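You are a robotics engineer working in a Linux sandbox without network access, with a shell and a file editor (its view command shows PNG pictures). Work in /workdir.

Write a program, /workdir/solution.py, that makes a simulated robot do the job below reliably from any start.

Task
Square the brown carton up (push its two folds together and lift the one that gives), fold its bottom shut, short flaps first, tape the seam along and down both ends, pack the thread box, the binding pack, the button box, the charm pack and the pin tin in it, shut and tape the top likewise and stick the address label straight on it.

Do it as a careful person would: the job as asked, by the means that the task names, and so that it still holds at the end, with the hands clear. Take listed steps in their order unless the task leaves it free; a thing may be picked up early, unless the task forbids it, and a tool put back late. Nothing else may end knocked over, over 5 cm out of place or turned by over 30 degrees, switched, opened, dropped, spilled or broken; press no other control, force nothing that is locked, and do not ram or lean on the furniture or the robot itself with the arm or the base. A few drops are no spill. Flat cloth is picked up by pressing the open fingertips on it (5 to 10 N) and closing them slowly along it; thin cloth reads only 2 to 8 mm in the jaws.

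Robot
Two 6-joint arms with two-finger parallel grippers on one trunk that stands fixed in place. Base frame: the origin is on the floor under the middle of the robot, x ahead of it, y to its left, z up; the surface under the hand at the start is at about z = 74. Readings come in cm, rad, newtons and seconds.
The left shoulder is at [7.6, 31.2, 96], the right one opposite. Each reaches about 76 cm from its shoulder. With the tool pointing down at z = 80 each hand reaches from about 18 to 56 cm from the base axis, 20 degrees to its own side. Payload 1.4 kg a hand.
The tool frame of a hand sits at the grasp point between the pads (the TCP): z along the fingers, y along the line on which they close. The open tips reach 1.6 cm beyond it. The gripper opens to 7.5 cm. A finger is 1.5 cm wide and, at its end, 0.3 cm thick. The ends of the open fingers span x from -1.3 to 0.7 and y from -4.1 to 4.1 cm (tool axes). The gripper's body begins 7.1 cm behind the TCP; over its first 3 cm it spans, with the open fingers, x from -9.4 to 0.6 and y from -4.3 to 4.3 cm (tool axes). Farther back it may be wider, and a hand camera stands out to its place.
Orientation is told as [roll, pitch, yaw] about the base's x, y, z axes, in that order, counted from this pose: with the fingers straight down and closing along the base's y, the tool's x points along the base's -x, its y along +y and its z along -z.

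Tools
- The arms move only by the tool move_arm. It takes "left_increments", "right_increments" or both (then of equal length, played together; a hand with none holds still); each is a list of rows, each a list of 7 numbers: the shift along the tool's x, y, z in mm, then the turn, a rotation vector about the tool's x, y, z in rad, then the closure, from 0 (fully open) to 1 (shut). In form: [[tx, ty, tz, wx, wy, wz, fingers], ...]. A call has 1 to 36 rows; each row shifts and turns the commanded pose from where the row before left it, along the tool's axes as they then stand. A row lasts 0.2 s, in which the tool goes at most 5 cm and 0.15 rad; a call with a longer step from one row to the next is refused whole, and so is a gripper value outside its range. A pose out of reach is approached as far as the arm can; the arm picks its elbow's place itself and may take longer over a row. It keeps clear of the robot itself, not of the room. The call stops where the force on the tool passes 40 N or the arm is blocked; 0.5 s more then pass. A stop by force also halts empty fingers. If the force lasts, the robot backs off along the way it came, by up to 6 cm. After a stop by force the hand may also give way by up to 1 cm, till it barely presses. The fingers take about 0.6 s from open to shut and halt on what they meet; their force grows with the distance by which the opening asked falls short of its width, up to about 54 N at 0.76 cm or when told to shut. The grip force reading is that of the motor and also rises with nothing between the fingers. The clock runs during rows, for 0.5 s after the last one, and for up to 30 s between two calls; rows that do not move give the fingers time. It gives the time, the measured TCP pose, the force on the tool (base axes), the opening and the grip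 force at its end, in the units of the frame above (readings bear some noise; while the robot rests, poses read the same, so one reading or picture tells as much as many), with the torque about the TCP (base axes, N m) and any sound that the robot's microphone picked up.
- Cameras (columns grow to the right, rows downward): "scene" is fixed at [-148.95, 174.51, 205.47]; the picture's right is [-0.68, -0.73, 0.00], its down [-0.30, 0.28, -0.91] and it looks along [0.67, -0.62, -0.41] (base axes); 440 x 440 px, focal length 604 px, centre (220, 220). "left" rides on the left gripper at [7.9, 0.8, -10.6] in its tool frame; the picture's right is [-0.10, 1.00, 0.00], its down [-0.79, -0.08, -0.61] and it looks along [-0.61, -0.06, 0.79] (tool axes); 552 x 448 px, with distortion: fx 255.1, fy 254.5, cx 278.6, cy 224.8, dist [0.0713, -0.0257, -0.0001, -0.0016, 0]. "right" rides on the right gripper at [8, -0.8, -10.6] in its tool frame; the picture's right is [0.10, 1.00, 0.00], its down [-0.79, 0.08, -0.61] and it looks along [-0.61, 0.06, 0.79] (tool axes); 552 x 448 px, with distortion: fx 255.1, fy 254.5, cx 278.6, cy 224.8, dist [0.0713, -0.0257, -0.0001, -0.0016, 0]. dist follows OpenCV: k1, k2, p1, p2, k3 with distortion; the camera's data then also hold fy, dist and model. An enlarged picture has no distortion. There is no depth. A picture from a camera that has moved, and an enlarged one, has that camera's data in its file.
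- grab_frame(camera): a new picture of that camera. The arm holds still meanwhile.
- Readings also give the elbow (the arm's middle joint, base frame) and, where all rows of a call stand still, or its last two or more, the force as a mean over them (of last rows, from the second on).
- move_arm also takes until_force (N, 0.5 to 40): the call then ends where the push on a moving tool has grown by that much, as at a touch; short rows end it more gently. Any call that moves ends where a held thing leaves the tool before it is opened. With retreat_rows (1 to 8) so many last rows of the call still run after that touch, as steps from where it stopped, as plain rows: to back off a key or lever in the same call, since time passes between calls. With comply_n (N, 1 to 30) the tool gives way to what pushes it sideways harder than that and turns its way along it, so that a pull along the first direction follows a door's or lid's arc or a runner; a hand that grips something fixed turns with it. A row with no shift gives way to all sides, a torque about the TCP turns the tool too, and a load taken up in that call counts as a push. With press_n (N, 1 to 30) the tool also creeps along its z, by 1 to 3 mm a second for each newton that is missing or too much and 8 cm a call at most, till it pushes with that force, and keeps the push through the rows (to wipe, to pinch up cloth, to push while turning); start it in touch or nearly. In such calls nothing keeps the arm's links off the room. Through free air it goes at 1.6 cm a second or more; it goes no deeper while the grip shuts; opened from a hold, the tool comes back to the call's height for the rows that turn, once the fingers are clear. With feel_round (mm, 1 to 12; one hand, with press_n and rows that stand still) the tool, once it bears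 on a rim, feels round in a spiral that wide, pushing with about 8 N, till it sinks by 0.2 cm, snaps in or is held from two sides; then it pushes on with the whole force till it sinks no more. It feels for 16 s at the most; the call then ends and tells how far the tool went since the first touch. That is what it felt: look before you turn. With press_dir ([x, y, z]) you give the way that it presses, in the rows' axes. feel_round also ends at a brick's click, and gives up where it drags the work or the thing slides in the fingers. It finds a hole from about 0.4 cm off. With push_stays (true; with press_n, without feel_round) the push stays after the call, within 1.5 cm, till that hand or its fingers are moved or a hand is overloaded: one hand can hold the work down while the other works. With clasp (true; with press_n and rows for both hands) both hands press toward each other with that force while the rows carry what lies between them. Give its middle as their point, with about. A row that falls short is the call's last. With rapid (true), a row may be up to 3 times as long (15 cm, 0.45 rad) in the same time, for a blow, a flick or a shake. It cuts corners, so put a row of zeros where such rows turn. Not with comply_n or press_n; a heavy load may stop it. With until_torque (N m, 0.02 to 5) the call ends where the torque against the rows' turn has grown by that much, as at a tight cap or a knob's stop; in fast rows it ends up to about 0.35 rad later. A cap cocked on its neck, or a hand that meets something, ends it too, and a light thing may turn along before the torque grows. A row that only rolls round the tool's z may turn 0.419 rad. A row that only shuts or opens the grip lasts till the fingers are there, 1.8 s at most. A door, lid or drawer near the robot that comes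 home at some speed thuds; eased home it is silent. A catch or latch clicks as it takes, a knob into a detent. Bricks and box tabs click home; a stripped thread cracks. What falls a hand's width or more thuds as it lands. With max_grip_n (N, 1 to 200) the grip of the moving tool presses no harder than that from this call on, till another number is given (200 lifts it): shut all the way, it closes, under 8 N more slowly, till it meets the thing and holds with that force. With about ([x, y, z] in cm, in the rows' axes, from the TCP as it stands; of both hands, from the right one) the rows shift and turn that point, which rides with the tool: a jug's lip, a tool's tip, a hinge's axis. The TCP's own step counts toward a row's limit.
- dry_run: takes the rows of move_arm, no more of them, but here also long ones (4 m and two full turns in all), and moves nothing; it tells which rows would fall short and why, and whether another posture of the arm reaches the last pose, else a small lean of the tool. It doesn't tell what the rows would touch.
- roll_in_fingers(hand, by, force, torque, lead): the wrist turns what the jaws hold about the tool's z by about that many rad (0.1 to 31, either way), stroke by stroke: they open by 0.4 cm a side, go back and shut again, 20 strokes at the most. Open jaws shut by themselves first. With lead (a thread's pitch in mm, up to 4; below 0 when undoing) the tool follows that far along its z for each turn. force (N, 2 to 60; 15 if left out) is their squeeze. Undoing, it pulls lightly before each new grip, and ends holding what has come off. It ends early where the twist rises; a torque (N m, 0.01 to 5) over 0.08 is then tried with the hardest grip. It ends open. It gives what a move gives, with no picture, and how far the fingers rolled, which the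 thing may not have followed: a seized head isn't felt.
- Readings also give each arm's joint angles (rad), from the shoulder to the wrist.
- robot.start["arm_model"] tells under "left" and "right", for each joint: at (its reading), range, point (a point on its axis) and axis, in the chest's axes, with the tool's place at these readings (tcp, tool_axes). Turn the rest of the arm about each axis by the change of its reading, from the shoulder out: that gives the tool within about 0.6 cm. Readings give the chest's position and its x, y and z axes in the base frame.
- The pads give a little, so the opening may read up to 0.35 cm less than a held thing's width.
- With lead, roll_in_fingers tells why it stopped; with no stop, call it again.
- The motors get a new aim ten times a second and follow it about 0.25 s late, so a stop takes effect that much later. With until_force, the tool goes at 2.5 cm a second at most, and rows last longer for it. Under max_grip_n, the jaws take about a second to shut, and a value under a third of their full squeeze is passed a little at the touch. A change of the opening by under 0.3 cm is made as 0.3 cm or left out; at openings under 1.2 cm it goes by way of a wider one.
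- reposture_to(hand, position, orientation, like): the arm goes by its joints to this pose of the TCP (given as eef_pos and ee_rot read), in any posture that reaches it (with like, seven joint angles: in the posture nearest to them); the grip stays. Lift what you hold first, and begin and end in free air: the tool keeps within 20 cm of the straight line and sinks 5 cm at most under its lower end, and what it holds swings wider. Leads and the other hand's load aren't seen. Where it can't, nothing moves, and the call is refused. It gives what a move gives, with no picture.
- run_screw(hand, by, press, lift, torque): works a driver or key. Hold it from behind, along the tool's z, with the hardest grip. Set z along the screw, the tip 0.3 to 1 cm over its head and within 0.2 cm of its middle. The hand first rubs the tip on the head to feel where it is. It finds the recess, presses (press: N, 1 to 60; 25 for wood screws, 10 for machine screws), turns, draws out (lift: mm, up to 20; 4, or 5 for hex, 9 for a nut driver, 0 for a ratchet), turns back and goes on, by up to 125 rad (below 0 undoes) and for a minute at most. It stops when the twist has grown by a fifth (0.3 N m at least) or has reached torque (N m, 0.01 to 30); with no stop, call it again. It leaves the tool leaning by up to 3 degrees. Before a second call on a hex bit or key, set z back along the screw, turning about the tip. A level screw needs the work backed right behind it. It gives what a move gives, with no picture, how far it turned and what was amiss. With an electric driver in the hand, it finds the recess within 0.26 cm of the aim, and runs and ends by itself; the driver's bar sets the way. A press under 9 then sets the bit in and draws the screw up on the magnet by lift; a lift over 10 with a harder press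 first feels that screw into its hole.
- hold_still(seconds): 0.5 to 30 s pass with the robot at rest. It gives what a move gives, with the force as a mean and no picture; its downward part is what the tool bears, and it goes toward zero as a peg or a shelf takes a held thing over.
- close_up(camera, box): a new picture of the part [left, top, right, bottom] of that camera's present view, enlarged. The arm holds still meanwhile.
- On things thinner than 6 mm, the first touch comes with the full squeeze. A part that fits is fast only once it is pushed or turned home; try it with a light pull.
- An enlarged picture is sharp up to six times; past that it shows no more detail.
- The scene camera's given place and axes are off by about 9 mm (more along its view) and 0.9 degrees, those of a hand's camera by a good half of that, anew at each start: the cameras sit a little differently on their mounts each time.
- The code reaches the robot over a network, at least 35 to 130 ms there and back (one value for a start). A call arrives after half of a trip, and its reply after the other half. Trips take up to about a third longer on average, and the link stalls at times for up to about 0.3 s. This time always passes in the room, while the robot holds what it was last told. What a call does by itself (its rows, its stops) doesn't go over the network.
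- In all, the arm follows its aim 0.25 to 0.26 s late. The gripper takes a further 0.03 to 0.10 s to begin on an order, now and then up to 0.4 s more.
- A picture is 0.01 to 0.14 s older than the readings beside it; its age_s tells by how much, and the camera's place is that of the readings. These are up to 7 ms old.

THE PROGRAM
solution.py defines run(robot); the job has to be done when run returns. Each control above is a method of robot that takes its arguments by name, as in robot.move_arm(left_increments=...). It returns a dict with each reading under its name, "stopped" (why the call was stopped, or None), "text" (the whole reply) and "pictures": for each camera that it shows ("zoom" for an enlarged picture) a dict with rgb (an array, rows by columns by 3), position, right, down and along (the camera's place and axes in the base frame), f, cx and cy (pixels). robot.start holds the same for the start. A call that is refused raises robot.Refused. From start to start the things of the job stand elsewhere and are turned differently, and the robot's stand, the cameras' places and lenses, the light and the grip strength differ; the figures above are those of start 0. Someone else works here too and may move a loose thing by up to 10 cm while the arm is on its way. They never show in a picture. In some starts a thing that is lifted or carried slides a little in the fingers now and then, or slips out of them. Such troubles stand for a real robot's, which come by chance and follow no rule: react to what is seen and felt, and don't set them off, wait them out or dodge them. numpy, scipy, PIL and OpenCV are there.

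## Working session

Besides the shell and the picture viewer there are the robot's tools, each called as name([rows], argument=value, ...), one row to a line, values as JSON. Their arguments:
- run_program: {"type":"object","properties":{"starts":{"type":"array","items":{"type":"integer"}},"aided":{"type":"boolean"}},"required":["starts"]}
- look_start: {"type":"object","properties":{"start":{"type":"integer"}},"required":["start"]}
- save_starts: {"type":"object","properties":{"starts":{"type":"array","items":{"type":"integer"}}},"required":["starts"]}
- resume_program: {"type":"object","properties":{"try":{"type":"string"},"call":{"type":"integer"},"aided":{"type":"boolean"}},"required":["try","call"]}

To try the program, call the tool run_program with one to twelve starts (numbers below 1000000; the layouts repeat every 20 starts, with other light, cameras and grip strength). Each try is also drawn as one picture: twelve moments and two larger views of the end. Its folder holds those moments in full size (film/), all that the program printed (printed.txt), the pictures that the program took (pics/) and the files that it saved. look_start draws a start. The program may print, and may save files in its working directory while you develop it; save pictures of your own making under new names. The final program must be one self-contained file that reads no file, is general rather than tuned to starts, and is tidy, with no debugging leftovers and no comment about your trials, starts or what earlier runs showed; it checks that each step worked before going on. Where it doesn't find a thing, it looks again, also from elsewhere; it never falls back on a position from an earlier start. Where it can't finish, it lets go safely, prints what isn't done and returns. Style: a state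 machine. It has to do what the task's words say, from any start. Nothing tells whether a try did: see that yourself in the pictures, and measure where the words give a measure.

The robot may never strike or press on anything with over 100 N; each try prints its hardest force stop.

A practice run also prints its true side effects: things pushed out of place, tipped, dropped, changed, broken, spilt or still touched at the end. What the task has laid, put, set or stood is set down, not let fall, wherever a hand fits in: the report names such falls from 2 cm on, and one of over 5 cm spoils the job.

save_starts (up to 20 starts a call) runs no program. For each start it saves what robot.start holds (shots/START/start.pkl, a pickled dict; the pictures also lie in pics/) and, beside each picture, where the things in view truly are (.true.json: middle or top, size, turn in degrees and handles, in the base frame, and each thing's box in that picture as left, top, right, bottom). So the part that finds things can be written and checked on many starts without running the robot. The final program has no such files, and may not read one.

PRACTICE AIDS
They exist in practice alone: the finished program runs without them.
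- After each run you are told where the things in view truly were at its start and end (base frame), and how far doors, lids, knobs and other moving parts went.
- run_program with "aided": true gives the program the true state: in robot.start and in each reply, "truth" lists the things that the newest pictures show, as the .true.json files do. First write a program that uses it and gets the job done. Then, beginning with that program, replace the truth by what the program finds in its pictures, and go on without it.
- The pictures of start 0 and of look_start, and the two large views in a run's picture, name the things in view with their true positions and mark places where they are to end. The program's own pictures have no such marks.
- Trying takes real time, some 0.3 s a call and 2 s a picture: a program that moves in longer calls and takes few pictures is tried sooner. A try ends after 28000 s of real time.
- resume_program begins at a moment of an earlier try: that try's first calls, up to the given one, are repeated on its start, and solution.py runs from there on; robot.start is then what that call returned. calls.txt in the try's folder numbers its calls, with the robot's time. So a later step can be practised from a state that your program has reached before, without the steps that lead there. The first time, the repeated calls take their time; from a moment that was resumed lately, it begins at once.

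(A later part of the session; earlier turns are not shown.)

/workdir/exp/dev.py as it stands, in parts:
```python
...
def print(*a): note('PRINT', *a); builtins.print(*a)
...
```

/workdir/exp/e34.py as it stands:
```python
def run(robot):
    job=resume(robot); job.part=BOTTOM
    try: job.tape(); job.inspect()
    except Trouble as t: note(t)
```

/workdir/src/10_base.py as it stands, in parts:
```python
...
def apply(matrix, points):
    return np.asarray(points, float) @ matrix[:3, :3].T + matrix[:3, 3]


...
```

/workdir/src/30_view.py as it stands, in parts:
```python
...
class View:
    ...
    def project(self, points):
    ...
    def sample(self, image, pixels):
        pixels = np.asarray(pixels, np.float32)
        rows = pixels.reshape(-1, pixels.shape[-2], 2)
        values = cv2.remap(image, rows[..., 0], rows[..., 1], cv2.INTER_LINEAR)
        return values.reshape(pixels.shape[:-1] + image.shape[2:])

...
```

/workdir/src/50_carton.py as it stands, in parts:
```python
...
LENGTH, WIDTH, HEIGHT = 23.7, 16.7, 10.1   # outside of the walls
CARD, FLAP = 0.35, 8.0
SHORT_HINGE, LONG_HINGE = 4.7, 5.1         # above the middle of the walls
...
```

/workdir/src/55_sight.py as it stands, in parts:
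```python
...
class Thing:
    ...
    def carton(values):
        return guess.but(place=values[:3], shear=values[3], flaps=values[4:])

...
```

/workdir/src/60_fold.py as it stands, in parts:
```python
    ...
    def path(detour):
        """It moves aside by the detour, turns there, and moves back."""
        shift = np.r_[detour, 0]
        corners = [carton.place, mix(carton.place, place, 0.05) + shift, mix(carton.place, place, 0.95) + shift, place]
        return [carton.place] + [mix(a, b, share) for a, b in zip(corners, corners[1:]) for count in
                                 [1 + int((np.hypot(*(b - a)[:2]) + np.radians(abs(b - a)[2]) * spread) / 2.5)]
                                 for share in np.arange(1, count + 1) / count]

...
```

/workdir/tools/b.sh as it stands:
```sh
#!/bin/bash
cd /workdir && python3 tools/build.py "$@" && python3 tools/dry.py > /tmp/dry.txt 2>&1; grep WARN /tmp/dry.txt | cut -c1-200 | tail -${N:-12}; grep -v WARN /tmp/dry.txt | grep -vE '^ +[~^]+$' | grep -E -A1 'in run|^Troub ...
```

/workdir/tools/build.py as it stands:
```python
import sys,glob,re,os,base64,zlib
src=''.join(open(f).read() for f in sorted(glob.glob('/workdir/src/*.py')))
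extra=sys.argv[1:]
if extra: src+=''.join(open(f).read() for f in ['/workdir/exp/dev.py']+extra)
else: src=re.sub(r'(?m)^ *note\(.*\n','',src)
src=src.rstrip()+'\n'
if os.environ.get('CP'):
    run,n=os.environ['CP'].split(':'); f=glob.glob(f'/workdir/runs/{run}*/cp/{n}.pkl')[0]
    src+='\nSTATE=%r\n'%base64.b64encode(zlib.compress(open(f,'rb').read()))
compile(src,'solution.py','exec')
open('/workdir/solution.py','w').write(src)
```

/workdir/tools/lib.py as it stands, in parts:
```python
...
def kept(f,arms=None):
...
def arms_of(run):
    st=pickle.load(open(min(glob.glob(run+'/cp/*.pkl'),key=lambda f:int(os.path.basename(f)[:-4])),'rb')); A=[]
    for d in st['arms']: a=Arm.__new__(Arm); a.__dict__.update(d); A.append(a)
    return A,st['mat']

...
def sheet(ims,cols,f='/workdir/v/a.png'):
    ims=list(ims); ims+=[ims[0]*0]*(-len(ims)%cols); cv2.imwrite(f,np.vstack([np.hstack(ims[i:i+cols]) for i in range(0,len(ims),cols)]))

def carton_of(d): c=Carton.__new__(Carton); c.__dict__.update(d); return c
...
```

```bash
cd /workdir && grep -E '^24[0-9] carton' runs/065_start21/log.txt | cut -c1-150; cat > /tmp/t1.py <<'E'
exec(open('/workdir/tools/lib.py').read())
ims=[]
for f in sys.argv[1:]:
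    d=kept(f); c=carton_of(d['found'])
    for v in d['views']:
        ims.append(cv2.resize(v.rgb[...,::-1],None,fx=1,fy=1))
sheet(ims,2)
E
python3 /tmp/t1.py runs/065_start21/k/24*_carton.pkl runs/067_start21/k/326_carton.pkl
```

```text
243 carton stands (44.82 -8.53 149.8) sh 3 fl (90 90 90 90) un (0 0 0 0) q (271 0.88) | err (0.08 0.06 -0.06) sh 1 (-1 -0 -0 -0) res 0.09
```

View /workdir/v/a.png

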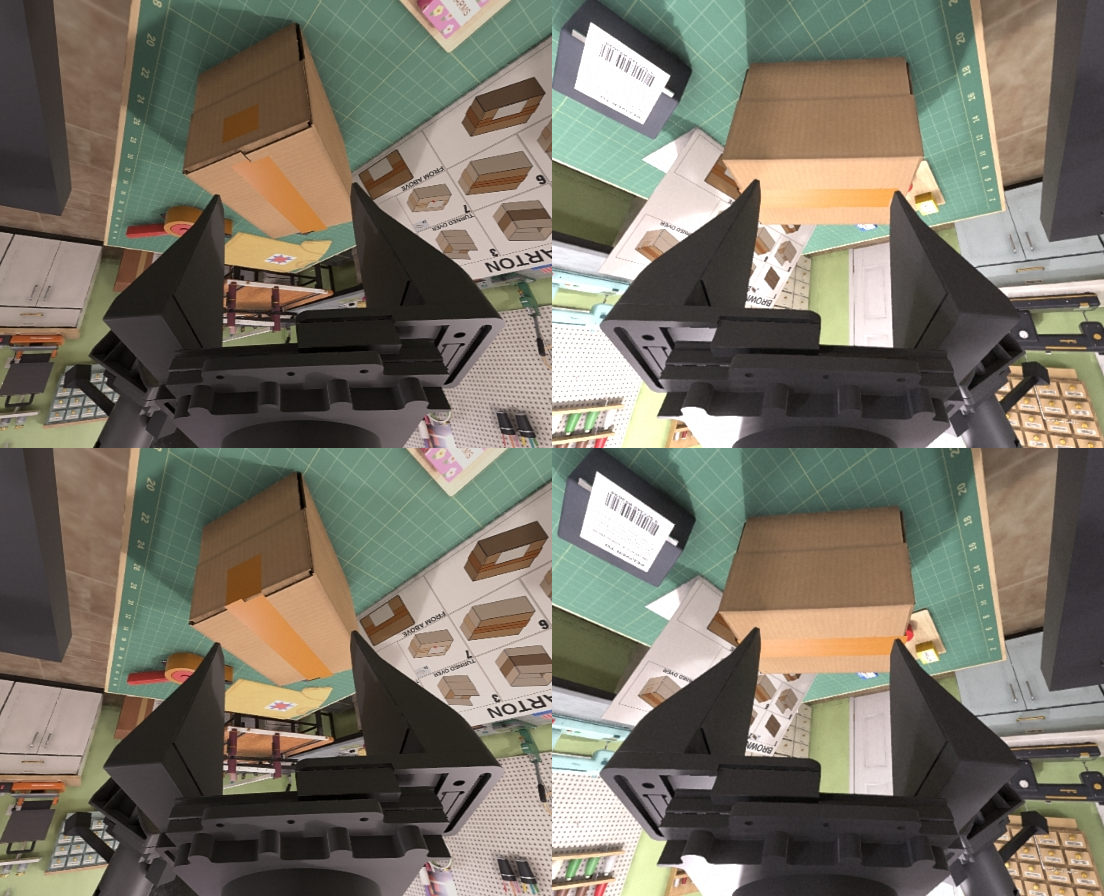

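```bash
cd /workdir; grep -n 'STATE.*tape' runs/065_start26/log.txt; CP=065_start26:175 tools/b.sh exp/truth.py exp/e34.py
```

```text
35:175 STATE 1 5 tape 1
dry ok, t=141
```

resume_program(try="065_start26", call=175, aided=true)

```text
start 26: the program ran to its end; ended at 464 s after 87 calls; force stops 0; side effects: none; picture: runs/068_start26/film.png
truly, at the start (base frame, cm): brown carton middle [40.9, -4.7, 74.2], turned -93.0 degrees; thread box middle [56.0, 25.0, 76.1], turned -90.0 degrees; brown carton inside top [36.4, -4.5, 82.3], turned -93.0 degrees; binding pack middle [47.0, 25.0, 75.6], turned -90.0 degrees; button box middle [38.0, 26.0, 75.9], turned -90.0 degrees; charm pack middle [53.0, 14.3, 75.8], turned -90.0 degrees; pin tin middle [41.0, 14.5, 75.7], turned -90.0 degrees; address label middle [59.5, -32.8, 81.5], turned -83.0 degrees; brown carton front bottom flap middle [31.8, -4.2, 74.2], turned to 0.0 degrees (shut 90.0, open 0.0); brown carton left bottom flap middle [32.4, -0.7, 74.8], turned to 0.0 degrees (shut 90.0, open 0.0); brown carton left wall middle [41.1, -1.2, 74.8], turned to 2.0 degrees (shut 90.0, open 0.0); brown carton back bottom flap middle [30.9, -20.2, 75.1], turned to 0.0 degrees (shut 90.0, open 0.0); order board middle [47.0, 20.5, 74.3], turned -90.0 degrees; brown carton back wall middle [40.0, -20.7, 75.1], turned to 178.0 degrees (shut 90.0, open 0.0); brown carton left top flap middle [49.8, -1.6, 74.8], turned to 0.0 degrees (shut 90.0, open 0.0); brown carton front top flap middle [50.0, -5.2, 74.2], turned to 0.0 degrees (shut 90.0, open 0.0)
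truly, at the end (base frame, cm): brown carton middle [40.5, -14.9, 87.1], turned -31.0 degrees; thread box middle [56.0, 25.0, 76.1], turned -90.0 degrees; brown carton inside top [44.7, -7.9, 91.6], turned -31.0 degrees; binding pack middle [47.0, 25.0, 75.6], turned -90.0 degrees; button box middle [38.0, 26.0, 75.9], turned -90.0 degrees; charm pack middle [53.0, 14.3, 75.8], turned -90.0 degrees; pin tin middle [41.0, 14.5, 75.7], turned -90.0 degrees; address label middle [59.5, -32.8, 81.5], turned -83.0 degrees; brown carton left bottom flap middle [38.4, -4.2, 91.7], turned to 91.6 degrees (shut 90.0, open 0.0); brown carton front bottom flap middle [42.6, -11.4, 92.2], turned to 90.1 degrees (shut 90.0, open 0.0); brown carton left wall middle [35.0, -2.0, 87.1], turned to 87.6 degrees (shut 90.0, open 0.0); brown carton back bottom flap middle [47.4, -4.7, 92.2], turned to 90.3 degrees (shut 90.0, open 0.0); brown carton right bottom flap middle [51.6, -11.9, 91.8], turned to 91.0 degrees (shut 90.0, open 0.0); brown carton back wall middle [49.5, -1.2, 87.1], turned to 92.4 degrees (shut 90.0, open 0.0); brown carton left top flap middle [35.0, -2.0, 78.4], turned to 0.0 degrees (shut 90.0, open 0.0); brown carton right wall middle [55.0, -14.1, 87.1], turned to 87.6 degrees (shut 90.0, open 0.0)
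truly, parts that move: brown carton front bottom flap turns from 90 (shut) to 0 (open) degrees: 0 at the start, -2.7 to 90.3 on the way, 90.1 at the end; brown carton left bottom flap turns from 90 (shut) to 0 (open) degrees: 0 at the start, 0 to 152.9 on the way, 91.6 at the end; brown carton left wall turns from 90 (shut) to 0 (open) degrees: 2 at the start, 2 to 135 on the way, 87.6 at the end; brown carton back bottom flap turns from 90 (shut) to 0 (open) degrees: 0 at the start, -3.2 to 90.4 on the way, 90.3 at the end; brown carton back wall turns from 90 (shut) to 0 (open) degrees: 178 at the start, 45 to 178 on the way, 92.4 at the end; brown carton left top flap turns from 90 (shut) to 0 (open) degrees: 0 at the start, 0 to 0 on the way, 0 at the end; brown carton front top flap turns from 90 (shut) to 0 (open) degrees: 0 at the start, 0 to 4.1 on the way, 0.4 at the end; brown carton back top flap turns from 90 (shut) to 0 (open) degrees: 0 at the start, -0.1 to 3.8 on the way, 1.3 at the end
```

```bash
cd /workdir && cut -c1-150 runs/068_start26/log.txt | awk '/slid/{s=$0; sub(/^[0-9]+ +/,"",s); next} {print $0, s; s=""}' | head -50; python3 /tmp/t1.py runs/068_start26/k/*_carton.pkl
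```

```text
177    find tape gun (37.86 -55.03 40.11) 146 0.86 0.91 -0.18  err (-0.03 0.09 0 0.11) 
181 gun 2.18 
185 shut (0.68 -0.12 0.42) 
192 roll (-13.05 1.45 96) (-12.75 0.02 1.78) (0.02 -0.19 1.24) 2.18 (83.76 0.22) rip slid (-0.04 -0.03 0.37 7.72 0.08) 0.10
194 roll (-13.05 2.95 96) (-12.68 0.07 3.08) (0.05 -0.4 1.09) 2.18 (83.57 0.08) slid (-0.05 -0.04 0.33 8.18 0.54) 0.10
196 roll (-13.05 4.25 96) (-12.37 0.04 4.72) (0.1 -0.7 0.71) 2.18 (83.07 0.16) rip slid (-0.06 -0.05 0.33 8.12 0.67) 0.08
198 roll (-13.05 4.55 96) (-12.72 0.08 5.06) (0.15 -1.09 0.28) 2.18 (83.79 0.25) slid (-0.1 -0.05 0.36 8.19 0.72) 0.10
200 roll (-13.05 6.65 95) (-13.11 -0.07 7.2) (0.1 -0.63 -0.2) 2.18 (85.68 0.64) slid (-0.13 -0.08 0.34 8.23 0.52) 0.15
202 roll (-9.8 6.65 92) (-9.9 -0.17 6.77) (0.1 -0.36 -0.2) 2.18 (88.28 0.58) slid (-0.05 -0.06 0.33 8.02 0.44) 0.04
204 roll (-9 6.65 90) (-9.79 -0.06 6.61) (0.4 -0.34 0.11) 2.18 (88.2 0.55) rip slid (-0.04 -0.08 0.32 8.05 0.42) 0.06
205 roll (-9 6.65 90) (-9.76 -0.07 6.62) (0.68 -0.3 0.23) 2.18 (88.22 0.56) rip 
206 roll (-9 6.65 90) (-9.75 -0.12 6.65) (0.95 -0.13 0.41) 2.18 (88.14 0.57) rip 
208 roll (-7 6.65 88) (-8.04 -0.17 6.64) (1.35 0.16 0.73) 2.18 (86.22 0.74) rip slid (-0.04 -0.1 0.35 8.24 0.44) 0.09
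209 roll (-7 6.65 88) (-7.56 0.08 6.63) (1.58 -0.11 0.67) 2.18 (86.89 0.23) rip 
210 roll (-7 6.65 88) (-6.94 0.06 6.63) (1.58 -0.24 0.59) 2.18 (87.77 0.19) rip 
212 roll (-4.5 6.65 84) (-3.98 -0.11 6.6) (1.46 0.07 0.73) 2.18 (84.72 0.26) rip slid (-0.03 -0.09 0.38 8.36 0.29) 0.10
218    ! heard: rip, rip slid (-0.03 -0.13 0.39 7.91 0.13) 0.07
218 roll (-1.5 6.65 76) (-1.12 0.02 6.62) (1.2 -0.07 -0.1) 2.18 (76.83 0.16) rip 
220 roll (1.5 6.65 68) (1.99 -0.05 6.57) (1.07 -0.06 -0.15) 2.18 (68.88 0.36) rip slid (-0.06 -0.1 0.41 8.58 0.21) 0.15
222 roll (4.5 6.65 59) (5 -0.09 6.56) (0.91 -0.07 -0.21) 2.18 (59.97 0.66) rip slid (-0.04 -0.09 0.46 8.98 0.43) 0.23
224 roll (7.5 6.65 51) (7.78 -0.17 6.61) (0.98 0.25 0.01) 2.18 (51.99 0.46) rip slid (-0.08 -0.1 0.5 9.04 0.42) 0.22
226 roll (10.3 6.65 45) (10.57 -0.05 6.64) (0.82 0.13 -0.09) 2.18 (45.77 0.84) rip slid (-0.06 -0.09 0.48 8.8 0.56) 0.16
231 roll (11 6.65 45) (11.22 0 6.44) (0.16 -0.21 -0.25) 2.18 (45.17 0.2) slid (-0.08 -0.07 0.5 9.38 0.57) 0.33
233 roll (13.65 6.45 43) (13.84 0.06 6.04) (0.47 0.29 0.36) 2.18 (43.61 0.22) slid (-0.08 -0.07 0.52 9.53 0.6) 0.36
235 roll (13.75 4.85 41) (13.89 -0.02 4.99) (-0.15 -0.47 -0.28) 2.18 (41.4 0.61) slid (-0.07 -0.09 0.58 9.94 0.84) 0.44
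237 roll (13.45 3.65 40) (13.5 -0.17 3.8) (-0.16 -0.4 -0.41) 2.18 (40.33 0.5) slid (-0.06 -0.08 0.58 9.9 0.62) 0.43
239 roll (12.85 3.45 40) (13.17 -0.06 3.39) (0.19 0.28 -0.31) 2.18 (40.05 0.22) rip slid (-0.09 -0.08 0.55 9.45 0.3) 0.32
241 roll (13.05 1.85 40) (13.17 0.2 1.61) (-0.14 -0.23 -1.55) 2.18 (40.03 -0.49) slid (-0.08 -0.09 0.55 9.62 0.11) 0.37
243 roll (13.05 -0.05 40) (13.22 0.18 -0.48) (-0.26 -0.44 -1.51) 2.18 (39.94 -0.67) rip slid (-0.05 -0.06 0.47 9.04 -0.39) 0.24
245    ! heard: snap 
245 cut 52 
248 whole False 
252    held gundown red tape gun off (0.43 -0.14 -0.47) tilt 1 yaw -0.28 2.18 
262 carton stands (44.27 -8.32 148.2) sh 2 fl (90 90 90 90) un (0 0 0 0) q (281 0.86) | err (0.08 0.05 -0.67) sh 0 (-2 -1 -0 -0) res 0.07 
```

View /workdir/v/a.png

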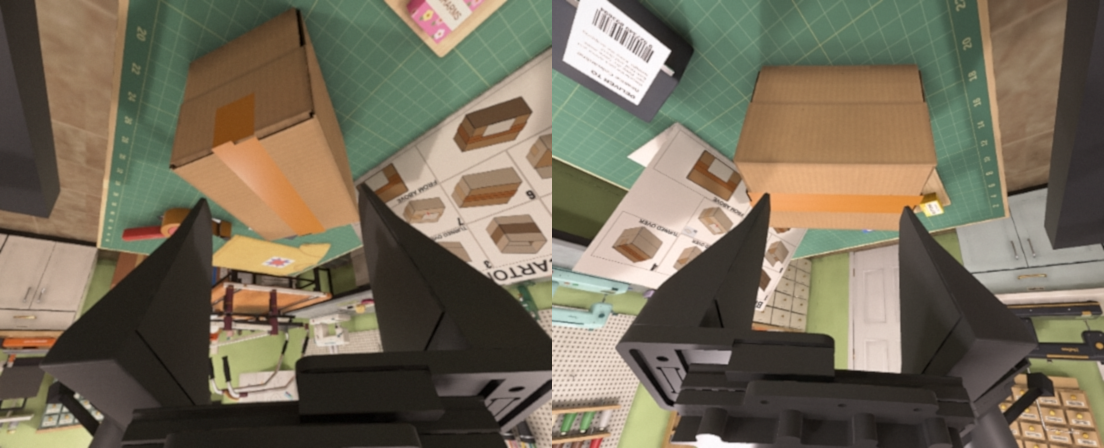

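```bash
cd /workdir; sed -n 1,135p src/30_view.py
```

```text
# ---------------------------------------------------------------- pictures

# The materials' hues as logarithms of red to green and blue to green, in white light.
MAT_TONE = np.array([-0.29, 0.0, -0.15])
PALETTE = (("mat", -0.29, -0.15), ("mat", -0.14, -0.2), ("card", 0.22, -0.28), ("wood", 0.12, -0.16),
           ("tape", 0.42, -0.62), ("red", 0.7, -0.02), ("red", 1.1, 0.05), ("pink", 0.42, 0.22),
           ("yellow", 0.08, -0.5), ("yellow", 0.18, -0.95), ("green", -0.45, -0.48), ("blue", -0.35, 0.45),
           ("grey", 0.0, 0.0))


class View:
    """A picture with the camera that took it."""

    def __init__(self, picture):
        self.rgb = np.ascontiguousarray(picture["rgb"])
        axes = nearest_rotation(np.array([picture["right"], picture["down"], picture["along"]], float).T)
        self.told = pose(picture["position"], axes)
        self.camera = self.told
        self.focal = np.array([picture["f"], picture.get("fy", picture["f"])], float)
        self.centre = np.array([picture["cx"], picture["cy"]], float) - 0.5
        self.distortion = np.array(picture.get("dist", np.zeros(5)), float)
        self.size = np.array(self.rgb.shape[1::-1])

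    @property
    def eye(self):
        return self.camera[:3, 3]

    def in_tool(self, error):
        """The camera's pose in its tool's frame, given the turn and shift by which its mount is off."""
        return pose(self.mounted[:3, 3] + error[3:], turn(error[:3]) @ self.mounted[:3, :3])

    def hand(self):
        """The pose of the tool that bears the camera."""
        return self.camera @ inverse(self.in_tool(self.arm.mount))

    def own_rays(self, pixels):
        """Directions of pixels in the camera's axes."""
        points = ((np.asarray(pixels, float) - self.centre) / self.focal).reshape(-1, 1, 2)
        plain = cv2.undistortPointsIter(points, np.eye(3), self.distortion, None, None, (3, 20, 1e-6))[:, 0]
        return np.c_[plain, np.ones(len(plain))]

    def on_level(self, pixels, height):
        """Where pixels meet a level plane."""
        rays = self.own_rays(pixels) @ self.camera[:3, :3].T
        return self.eye + rays * ((height - self.eye[2]) / np.minimum(rays[:, 2:], -1e-3))

    def project(self, points):
        local = (np.asarray(points, float) - self.eye) @ self.camera[:3, :3]
        depth = np.maximum(local[..., 2], 1e-3)
        x, y = local[..., 0] / depth, local[..., 1] / depth
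        k1, k2, p1, p2, _ = self.distortion
        r2 = np.minimum(x * x + y * y, 2.5)
        radial = 1 + k1 * r2 + k2 * r2 * r2
        bent = np.stack([x * radial + 2 * p1 * x * y + p2 * (r2 + 2 * x * x),
                         y * radial + p1 * (r2 + 2 * y * y) + 2 * p2 * x * y], -1)
        return np.clip(bent * self.focal + self.centre, -1e4, 1e4)

    def sample(self, image, pixels):
        pixels = np.asarray(pixels, np.float32)
        rows = pixels.reshape(-1, pixels.shape[-2], 2)
        values = cv2.remap(image, rows[..., 0], rows[..., 1], cv2.INTER_LINEAR)
        return values.reshape(pixels.shape[:-1] + image.shape[2:])

    @cached_property
    def tones(self):
        """Hue, and brightness compared with the mat's, free of the camera's colour cast."""
        logs = np.log((cv2.GaussianBlur(self.rgb.astype(np.float32), (0, 0), 0.8) + 12) / (self.arm.mat_colour + 12))
        red, green, blue = cv2.split(logs + MAT_TONE)
        return np.dstack([red - green, blue - green, logs.mean(2)]).astype(np.float32)

    def share(self, colours):
        """How far each pixel has one of the colours, which come with their weights."""
        squares = np.array([(self.tones[..., 0] - u) ** 2 + (self.tones[..., 1] - v) ** 2 for _, u, v in PALETTE])
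        likeness = np.exp((squares.min(0) - squares) / 0.012)
        likeness /= likeness.sum(0)
        total = np.tensordot([colours.get(name, 0.0) for name, _, _ in PALETTE], likeness, 1)
        light = np.clip((self.tones[..., 2] + 0.15) / 0.4, 0, 1)
        total += colours.get("white", 0.0) * light * likeness[-1]
        total += colours.get("light green", 0.0) * np.clip(self.tones[..., 2] / 0.25 - 0.4, 0, 1) * likeness[:2].sum(0)
        return total.astype(np.float32)

    @cached_property
    def clear(self):
        """Mask of what the camera's own hand does not hide."""
        mask = np.ones(self.rgb.shape[:2], np.float32)
        inner = self.opening / 2
        finger = np.array([(0.7, inner, TIP), (0.7, inner + 0.4, TIP), (-1.3, inner, TIP), (0.6, inner + 2.4, -4.4),
                           (0.6, inner + 2.4, -6.5), (-9, inner, -5.8), (0.6, inner, -6.5)])
        palm = np.array(list(product((0.6, -9.4), (-4.6, 4.6), (-6.7, -10))))
        for corners in (finger, finger * (1, -1, 1), palm):
            pixels = self.project(apply(self.hand(), corners))
            cv2.fillConvexPoly(mask, cv2.convexHull(pixels.astype(np.int32)), 0)
        return cv2.erode(mask, np.ones((7, 7), np.uint8), borderValue=0)

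    def mat(self):
        """Mask of the green mat."""
        r, g, b = cv2.split(cv2.GaussianBlur(self.rgb.astype(np.float32), (0, 0), 1.5) + 4)
        green = ((g > 1.12 * r) & (b > 0.62 * g) & (b < 1.1 * g) & (g > 25)).astype(np.uint8)
        return cv2.morphologyEx(green, cv2.MORPH_CLOSE, np.ones((5, 5), np.uint8))

    def grid_ridges(self):
        """Rays to points on the mat's lines, and the normals of the planes through those lines."""
        grey = np.log(self.rgb[..., 0].astype(float) + self.rgb[..., 1] + 10)
        gx, gy, xx, xy, yy = (ndimage.gaussian_filter(grey, 1.3, order=order)
                              for order in ((0, 1), (1, 0), (0, 2), (1, 1), (2, 0)))
        root = np.hypot((xx - yy) / 2, xy)
        across, lengthwise = root - (xx + yy) / 2, root + (xx + yy) / 2
        angle = 0.5 * np.arctan2(2 * xy, xx - yy)
        step = (gy * np.cos(angle) - gx * np.sin(angle)) / np.maximum(across, 1e-9)
        inside = cv2.erode(self.mat(), np.ones((7, 7), np.uint8), borderValue=0) > 0
        keep = inside & (across > 0.007) & (np.abs(step) < 0.55) & (np.abs(lengthwise) < 0.35 * across)
        if keep.sum() < 300:
            return None
        rows, columns = np.nonzero(keep)
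        along = np.c_[np.cos(angle[keep]), np.sin(angle[keep])]
        pixels = np.c_[columns, rows] + step[keep, None] * along[:, ::-1] * (-1, 1)
        rays = self.own_rays(pixels)
        return rays, unit(np.cross(rays, self.own_rays(pixels + along)))


def fit_grid(ridges, guess, focal, yaw=None, span=2.5):
    """The camera's axes and place in the frame of the mat's grid (x and y up to whole squares)."""
    rays, normals = ridges
    steep = unit(rays @ guess[:3, :3].T)[:, 2] < -0.35
    rays, normals = rays[steep], normals[steep]
    if len(rays) < 300:
        return None
    if yaw is None:
        seen = normals @ guess[:3, :3].T
        yaw = np.angle(np.exp(4j * np.arctan2(seen[:, 0], -seen[:, 1])).sum()) / 4
    axes = turn(-yaw * Z) @ guess[:3, :3]
    for scale in (0.15, 0.1, 0.06, 0.05, 0.04, 0.04):
        seen = normals @ axes.T
        family = (np.abs(seen[:, 1]) >= np.abs(seen[:, 0])).astype(int)
```

```bash
cd /workdir && cat > /tmp/t2.py <<'E'
exec(open('/workdir/tools/lib.py').read())
def tape_contrast(views, carton):
    """For places along the seam and down the near wall: how far the middle differs from the card beside it."""
    top = LONG_HINGE + CARD / 2
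    places = [(along, top) for along in np.arange(-10.5, 11, 1.5)] + [(LENGTH / 2, top - depth) for depth in (1.0, 2.5, 4)]
    across = np.arange(-5.5, 5.6, 0.25)
    points = apply(carton.frame, [[(along, y, height) for y in across] for along, height in places])
    out=[]
    for view in views[:2]:
        pixels = view.project(points)
        tones = view.sample(view.tones, pixels)
        clear = view.sample(view.clear, pixels).min(1) > 0.99
        middle = np.median(tones[:, np.abs(across) < 1.6], axis=1)
        steps = [np.linalg.norm((middle - np.median(tones[:, side * across > 3.4], axis=1))*(1,1,.5), axis=1) for side in (-1, 1)]
        c=np.min(steps,0)*clear
        if view.side<0: c[-3:]=0
        out.append(c)
    return np.array(out)
for run in sorted(glob.glob('/workdir/runs/06[3-8]_start*')):
    log=open(run+'/log.txt').read().split('\n') if os.path.exists(run+'/log.txt') else []
    if not glob.glob(run+'/cp/*.pkl'): continue
    A,_=arms_of(run)
    st=False
    for l in log:
        if 'STATE' in l and ' tape ' in l or ' cut ' in l: st=True
        w=l.split()
        if st and len(w)>2 and w[1]=='carton':
            st=False
            d=kept(run+'/k/%03d_carton.pkl'%int(w[0]),A); c=carton_of(d['found'])
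            C=tape_contrast(d['views'],c)
            print(run[-11:].rjust(11),w[0],' '.join('%2d'%x for x in C[0]*100),'|',' '.join('%2d'%x for x in C[1][:-3]*100), ' min %.2f'%C.max(0).min())
E
python3 /tmp/t2.py
```

```text
/063_start0 258 32 29 27 23 21 18 14 11  8  8 10 12 12 11  8 56 53 51 |  0  0  8  9 11 15 19 24 31 32 36 39 41  0  0  min 0.09
063_start12 219  0  0  0 27 23 20 18 15 12  9  6  7  9 10  9 55 53 49 |  0  0  0 10 12 15 19 24 28 31 34 39 41 44  0  min 0.00
063_start12 495 32 28 27 26 21 19 16 13 11  8  6  6  6  7 10 40 39 38 |  0  7  7  9 11 15 20 25 29 33 36 40 44 46  0  min 0.10
/063_start2 233 36 33 33 29 26 24 21 18 16 13 10  8  7  8  9 57 57 53 |  0  0  0 15 17 21 24 29 34 36 39 43 44 47  0  min 0.09
/063_start2 504 34 30 27 26 23 19 18 16 13 10  9  8  9 10 12 46 45 40 | 11 10 11 14 17 21 27 31 35 39 43 44 49 50  0  min 0.13
/063_start4 236 29 27 27 24 21 18 16 14 12 10  9  8 10 12 12 54 53 49 |  0  0  0 15 17 19 22 27 31 34 36 38 42 44  0  min 0.13
/063_start4 519 30 27 26 25 22 19 17 14 12 10  9  8  9  9  9 40 41 40 |  0 13 13 14 16 18 22 26 30 33 37 40 43 46  0  min 0.09
/063_start6 236 33 31 29 26 25 22 18 17 14 12  9  9  9 11 10 58 54 49 |  0  0 14 15 17 20 24 29 32 35 37 41 43  0  0  min 0.11
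/063_start7 237  0  0  0 26 23 21 20 17 16 11 10  8  8 10 10 54 50 46 |  0  0  0 13 15 18 21 27 30 32 35 38 41 43  0  min 0.00
/063_start7 514 33 27 25 23 22 19 16 13 12  9  8  7  8  8  9 37 38 37 | 12 10 11 12 15 18 22 25 29 32 35 39 43  0  0  min 0.09
065_start10 217  0  0  0 29 27 24 22 19 16 12 10  8  9 11 10 56 51 49 |  0  0  0 16 18 20 24 28 31 32 35 39 41 43  0  min 0.00
065_start10 491  0  0 30 29 27 26 23 21 19 17 15 12 11 11 12 44 41 41 |  0  0 14 15 17 20 24 28 31 33 37 40 43 45 48  min 0.00
065_start11 216  0 27 25 21 18 16 13 11  9  7  8 10 12 14 14 33 31 28 |  0  0  6  6  8 11 16 20 23 26 29 34 38  0  0  min 0.00
065_start11 511 29 23 21 18 15 12 10  8  7  7  8 10 10 10  8 11 13 14 |  6  5  6  7  9 12 17 21 26 29 33 38 40  0  0  min 0.09
065_start13 216  0  0 23 20 17 14 11  9  7  5  6  9 13 15 13 29 23 20 |  0  0  0  4  6  8 13 18 24 27 31 36 40 42  0  min 0.00
065_start13 441  0  0  1  0  0  0  1  1  1  0  1  0  1  9  8  1  1  0 |  0  0  0  0  1  1  1  0  0  0  1  1  0  0  0  min 0.01
065_start13 507 24 19 16 14 12  9  7  6  6  8 10 12 11 10  8 15 16 14 |  0  4  5  5  6 10 15 20 25 30 35 39 43 45  0  min 0.09
065_start14 217  0  0 59 60 59 59 59 60 59 59 59 58 57 58 57 56 54 52 |  0  0  8  8  9 11 15 19 23 27 31 35 40 41  0  min 0.00
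065_start14 488 62 59 59 61 59 59 59 59 59 58 57 57 55 55 54 42 42 40 |  8  7  7  8  9 12 16 21 24 28 33 37 41 44  0  min 0.41
065_start15 219  0  0 36 33 30 28 26 24 22 19 16 12  9  8  9 54 50 46 |  0  0  0 12 13 16 19 24 27 28 32 35 38 41  0  min 0.00
065_start15 510 37 33 31 29 27 25 23 21 17 14 11 10 10 11 12 37 38 37 |  0 10 10 11 13 17 20 25 29 32 34 38 42  0  0  min 0.11
065_start20 237 36 34 32 29 26 22 19 17 14 10  7  8  9 10  9 55 52 50 |  0  0  8 10 12 16 20 25 30 33 36 39 43  0  0  min 0.10
065_start20 514 31 28 25 23 21 17 15 12  9  8  6  6  6  8 10 44 42 40 |  0  5  7 10 14 19 24 28 31 35 38 42 46  0  0  min 0.08
065_start21 243 45 44 43 41 40 37 35 34 32 30 26 22 18 17  1  1 42 47 |  0  0  0  2  4  6 11 16 20 24 28 31 36  0  0  min 0.01
065_start21 519 46 41 41 39 38 36 34 32 29 27 23 21 20 21 23 39 38 37 |  0  3  2  3  5  8 14 18 23 28 32 37 41  0  0  min 0.21
065_start23 240  0  0 32 29 27 25 23 20 18 15 12 10  8  8  9 54 51 47 |  0  0  0 11 13 15 19 22 28 30 32 35 39 42  0  min 0.00
065_start23 514 32 30 29 27 25 24 21 19 16 14 12 10  9 10 12 41 39 38 |  0 10 10 11 13 16 19 24 27 30 33 36 40 43  0  min 0.12
065_start26 243  0  0  0  0  0  0  1  1  0  1  1  1  8 12  6  2  1  0 |  0  0  0  0  0  0  0  0  0  0  0  0  0  0  0  min 0.01
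/065_start8 233 34 32 30 29 25 22 21 20 16 13 12  9  8  8  9 56 52 49 |  0  0  0  0 15 18 23 27 30 33 34 38 40 42 45  min 0.23
/065_start8 526 32 26 26 24 20 19 18 16 13 10  9  9  8  9 12 42 39 39 |  0  0 11 13 17 21 24 29 31 34 37 41 44 46 49  min 0.21
067_start21 326  0  0 43 41 40 38 36 35 33 31 28 24 19 16 15 55 50 49 |  0  0  0  6  7  9 12 17 23 27 30 34 37 40  0  min 0.00
068_start26 262 36 34 33 30 27 25 23 20 19 15 12  9  7  7  8 57 54 51 |  0  0 15 16 19 23 27 31 34 36 40 42 45 47  0  min 0.08
```

```bash
cd /workdir && grep -h ' carton ' runs/06[3-8]_start*/log.txt | grep -o ' q ([0-9]* [0-9.]*)' | tr -d '()q' | awk '{print $2}' | sort -n | uniq -c | head -20; grep -h ' carton ' runs/06[3-8]_start*/log.txt | grep -E ' q \([0-9]+ 0\.([0-7]|8[01]?\))' | cut -c1-170; ls runs/065_start10/k | tail -8; python3 /tmp/t1.py $(ls runs/065_start10/k/*carton.pkl | tail -1)
```

```text
      4 0.33
      1 0.34
      1 0.78
      1 0.81
      1 0.82
      3 0.84
     14 0.85
     30 0.86
     44 0.87
     56 0.88
     74 0.89
     39 0.9
     26 0.91
      9 0.92
      1 0.93
425 carton stands (43.17 -8.43 150.4) sh 0 fl (87 32 50 63) un (90 90 90 90) q (250 0.81) | err (0.13 0.03 0.04) sh 1 (-1 -56 0 11) res 0.08
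243 carton stands (44.84 -8.41 148.8) sh -3 fl (90 90 90 90) un (0 0 0 0) q (276 0.78) | err (0.09 0.14 -0.6) sh -0 (-2 -1 42 37) res 0.08
273 carton stands (47.14 -2.53 156) sh -6 fl (14 96 0 111) un (90 90 90 90) q (239 0.33) | err (1.13 0.23 -4.76) sh -3 (15 96 -1 109) res 8.62
281 carton stands (47.17 -2.55 156.1) sh -6 fl (11 96 1 111) un (90 90 90 90) q (243 0.33) | err (1.16 0.21 -4.67) sh -3 (11 96 -0 109) res 8.62
289 carton stands (47.16 -2.52 155.9) sh -6 fl (14 96 0 111) un (90 90 90 90) q (241 0.33) | err (1.15 0.24 -4.8) sh -3 (14 96 -1 110) res 8.62
297 carton stands (47.16 -2.53 156) sh -5 fl (11 96 0 110) un (90 90 90 90) q (241 0.33) | err (1.15 0.23 -4.76) sh -3 (11 96 -1 109) res 8.62
305 carton stands (47.42 -2.64 155.9) sh -4 fl (11 96 1 103) un (90 90 90 90) q (237 0.34) | err (1.41 0.12 -4.81) sh -2 (11 96 -0 102) res 8.62
481_gundown.pkl
491_carton.pkl
513_carton.pkl
516_find.pkl
555_carton.pkl
557_find.pkl
563_gunup.pkl
565_gundown.pkl
```

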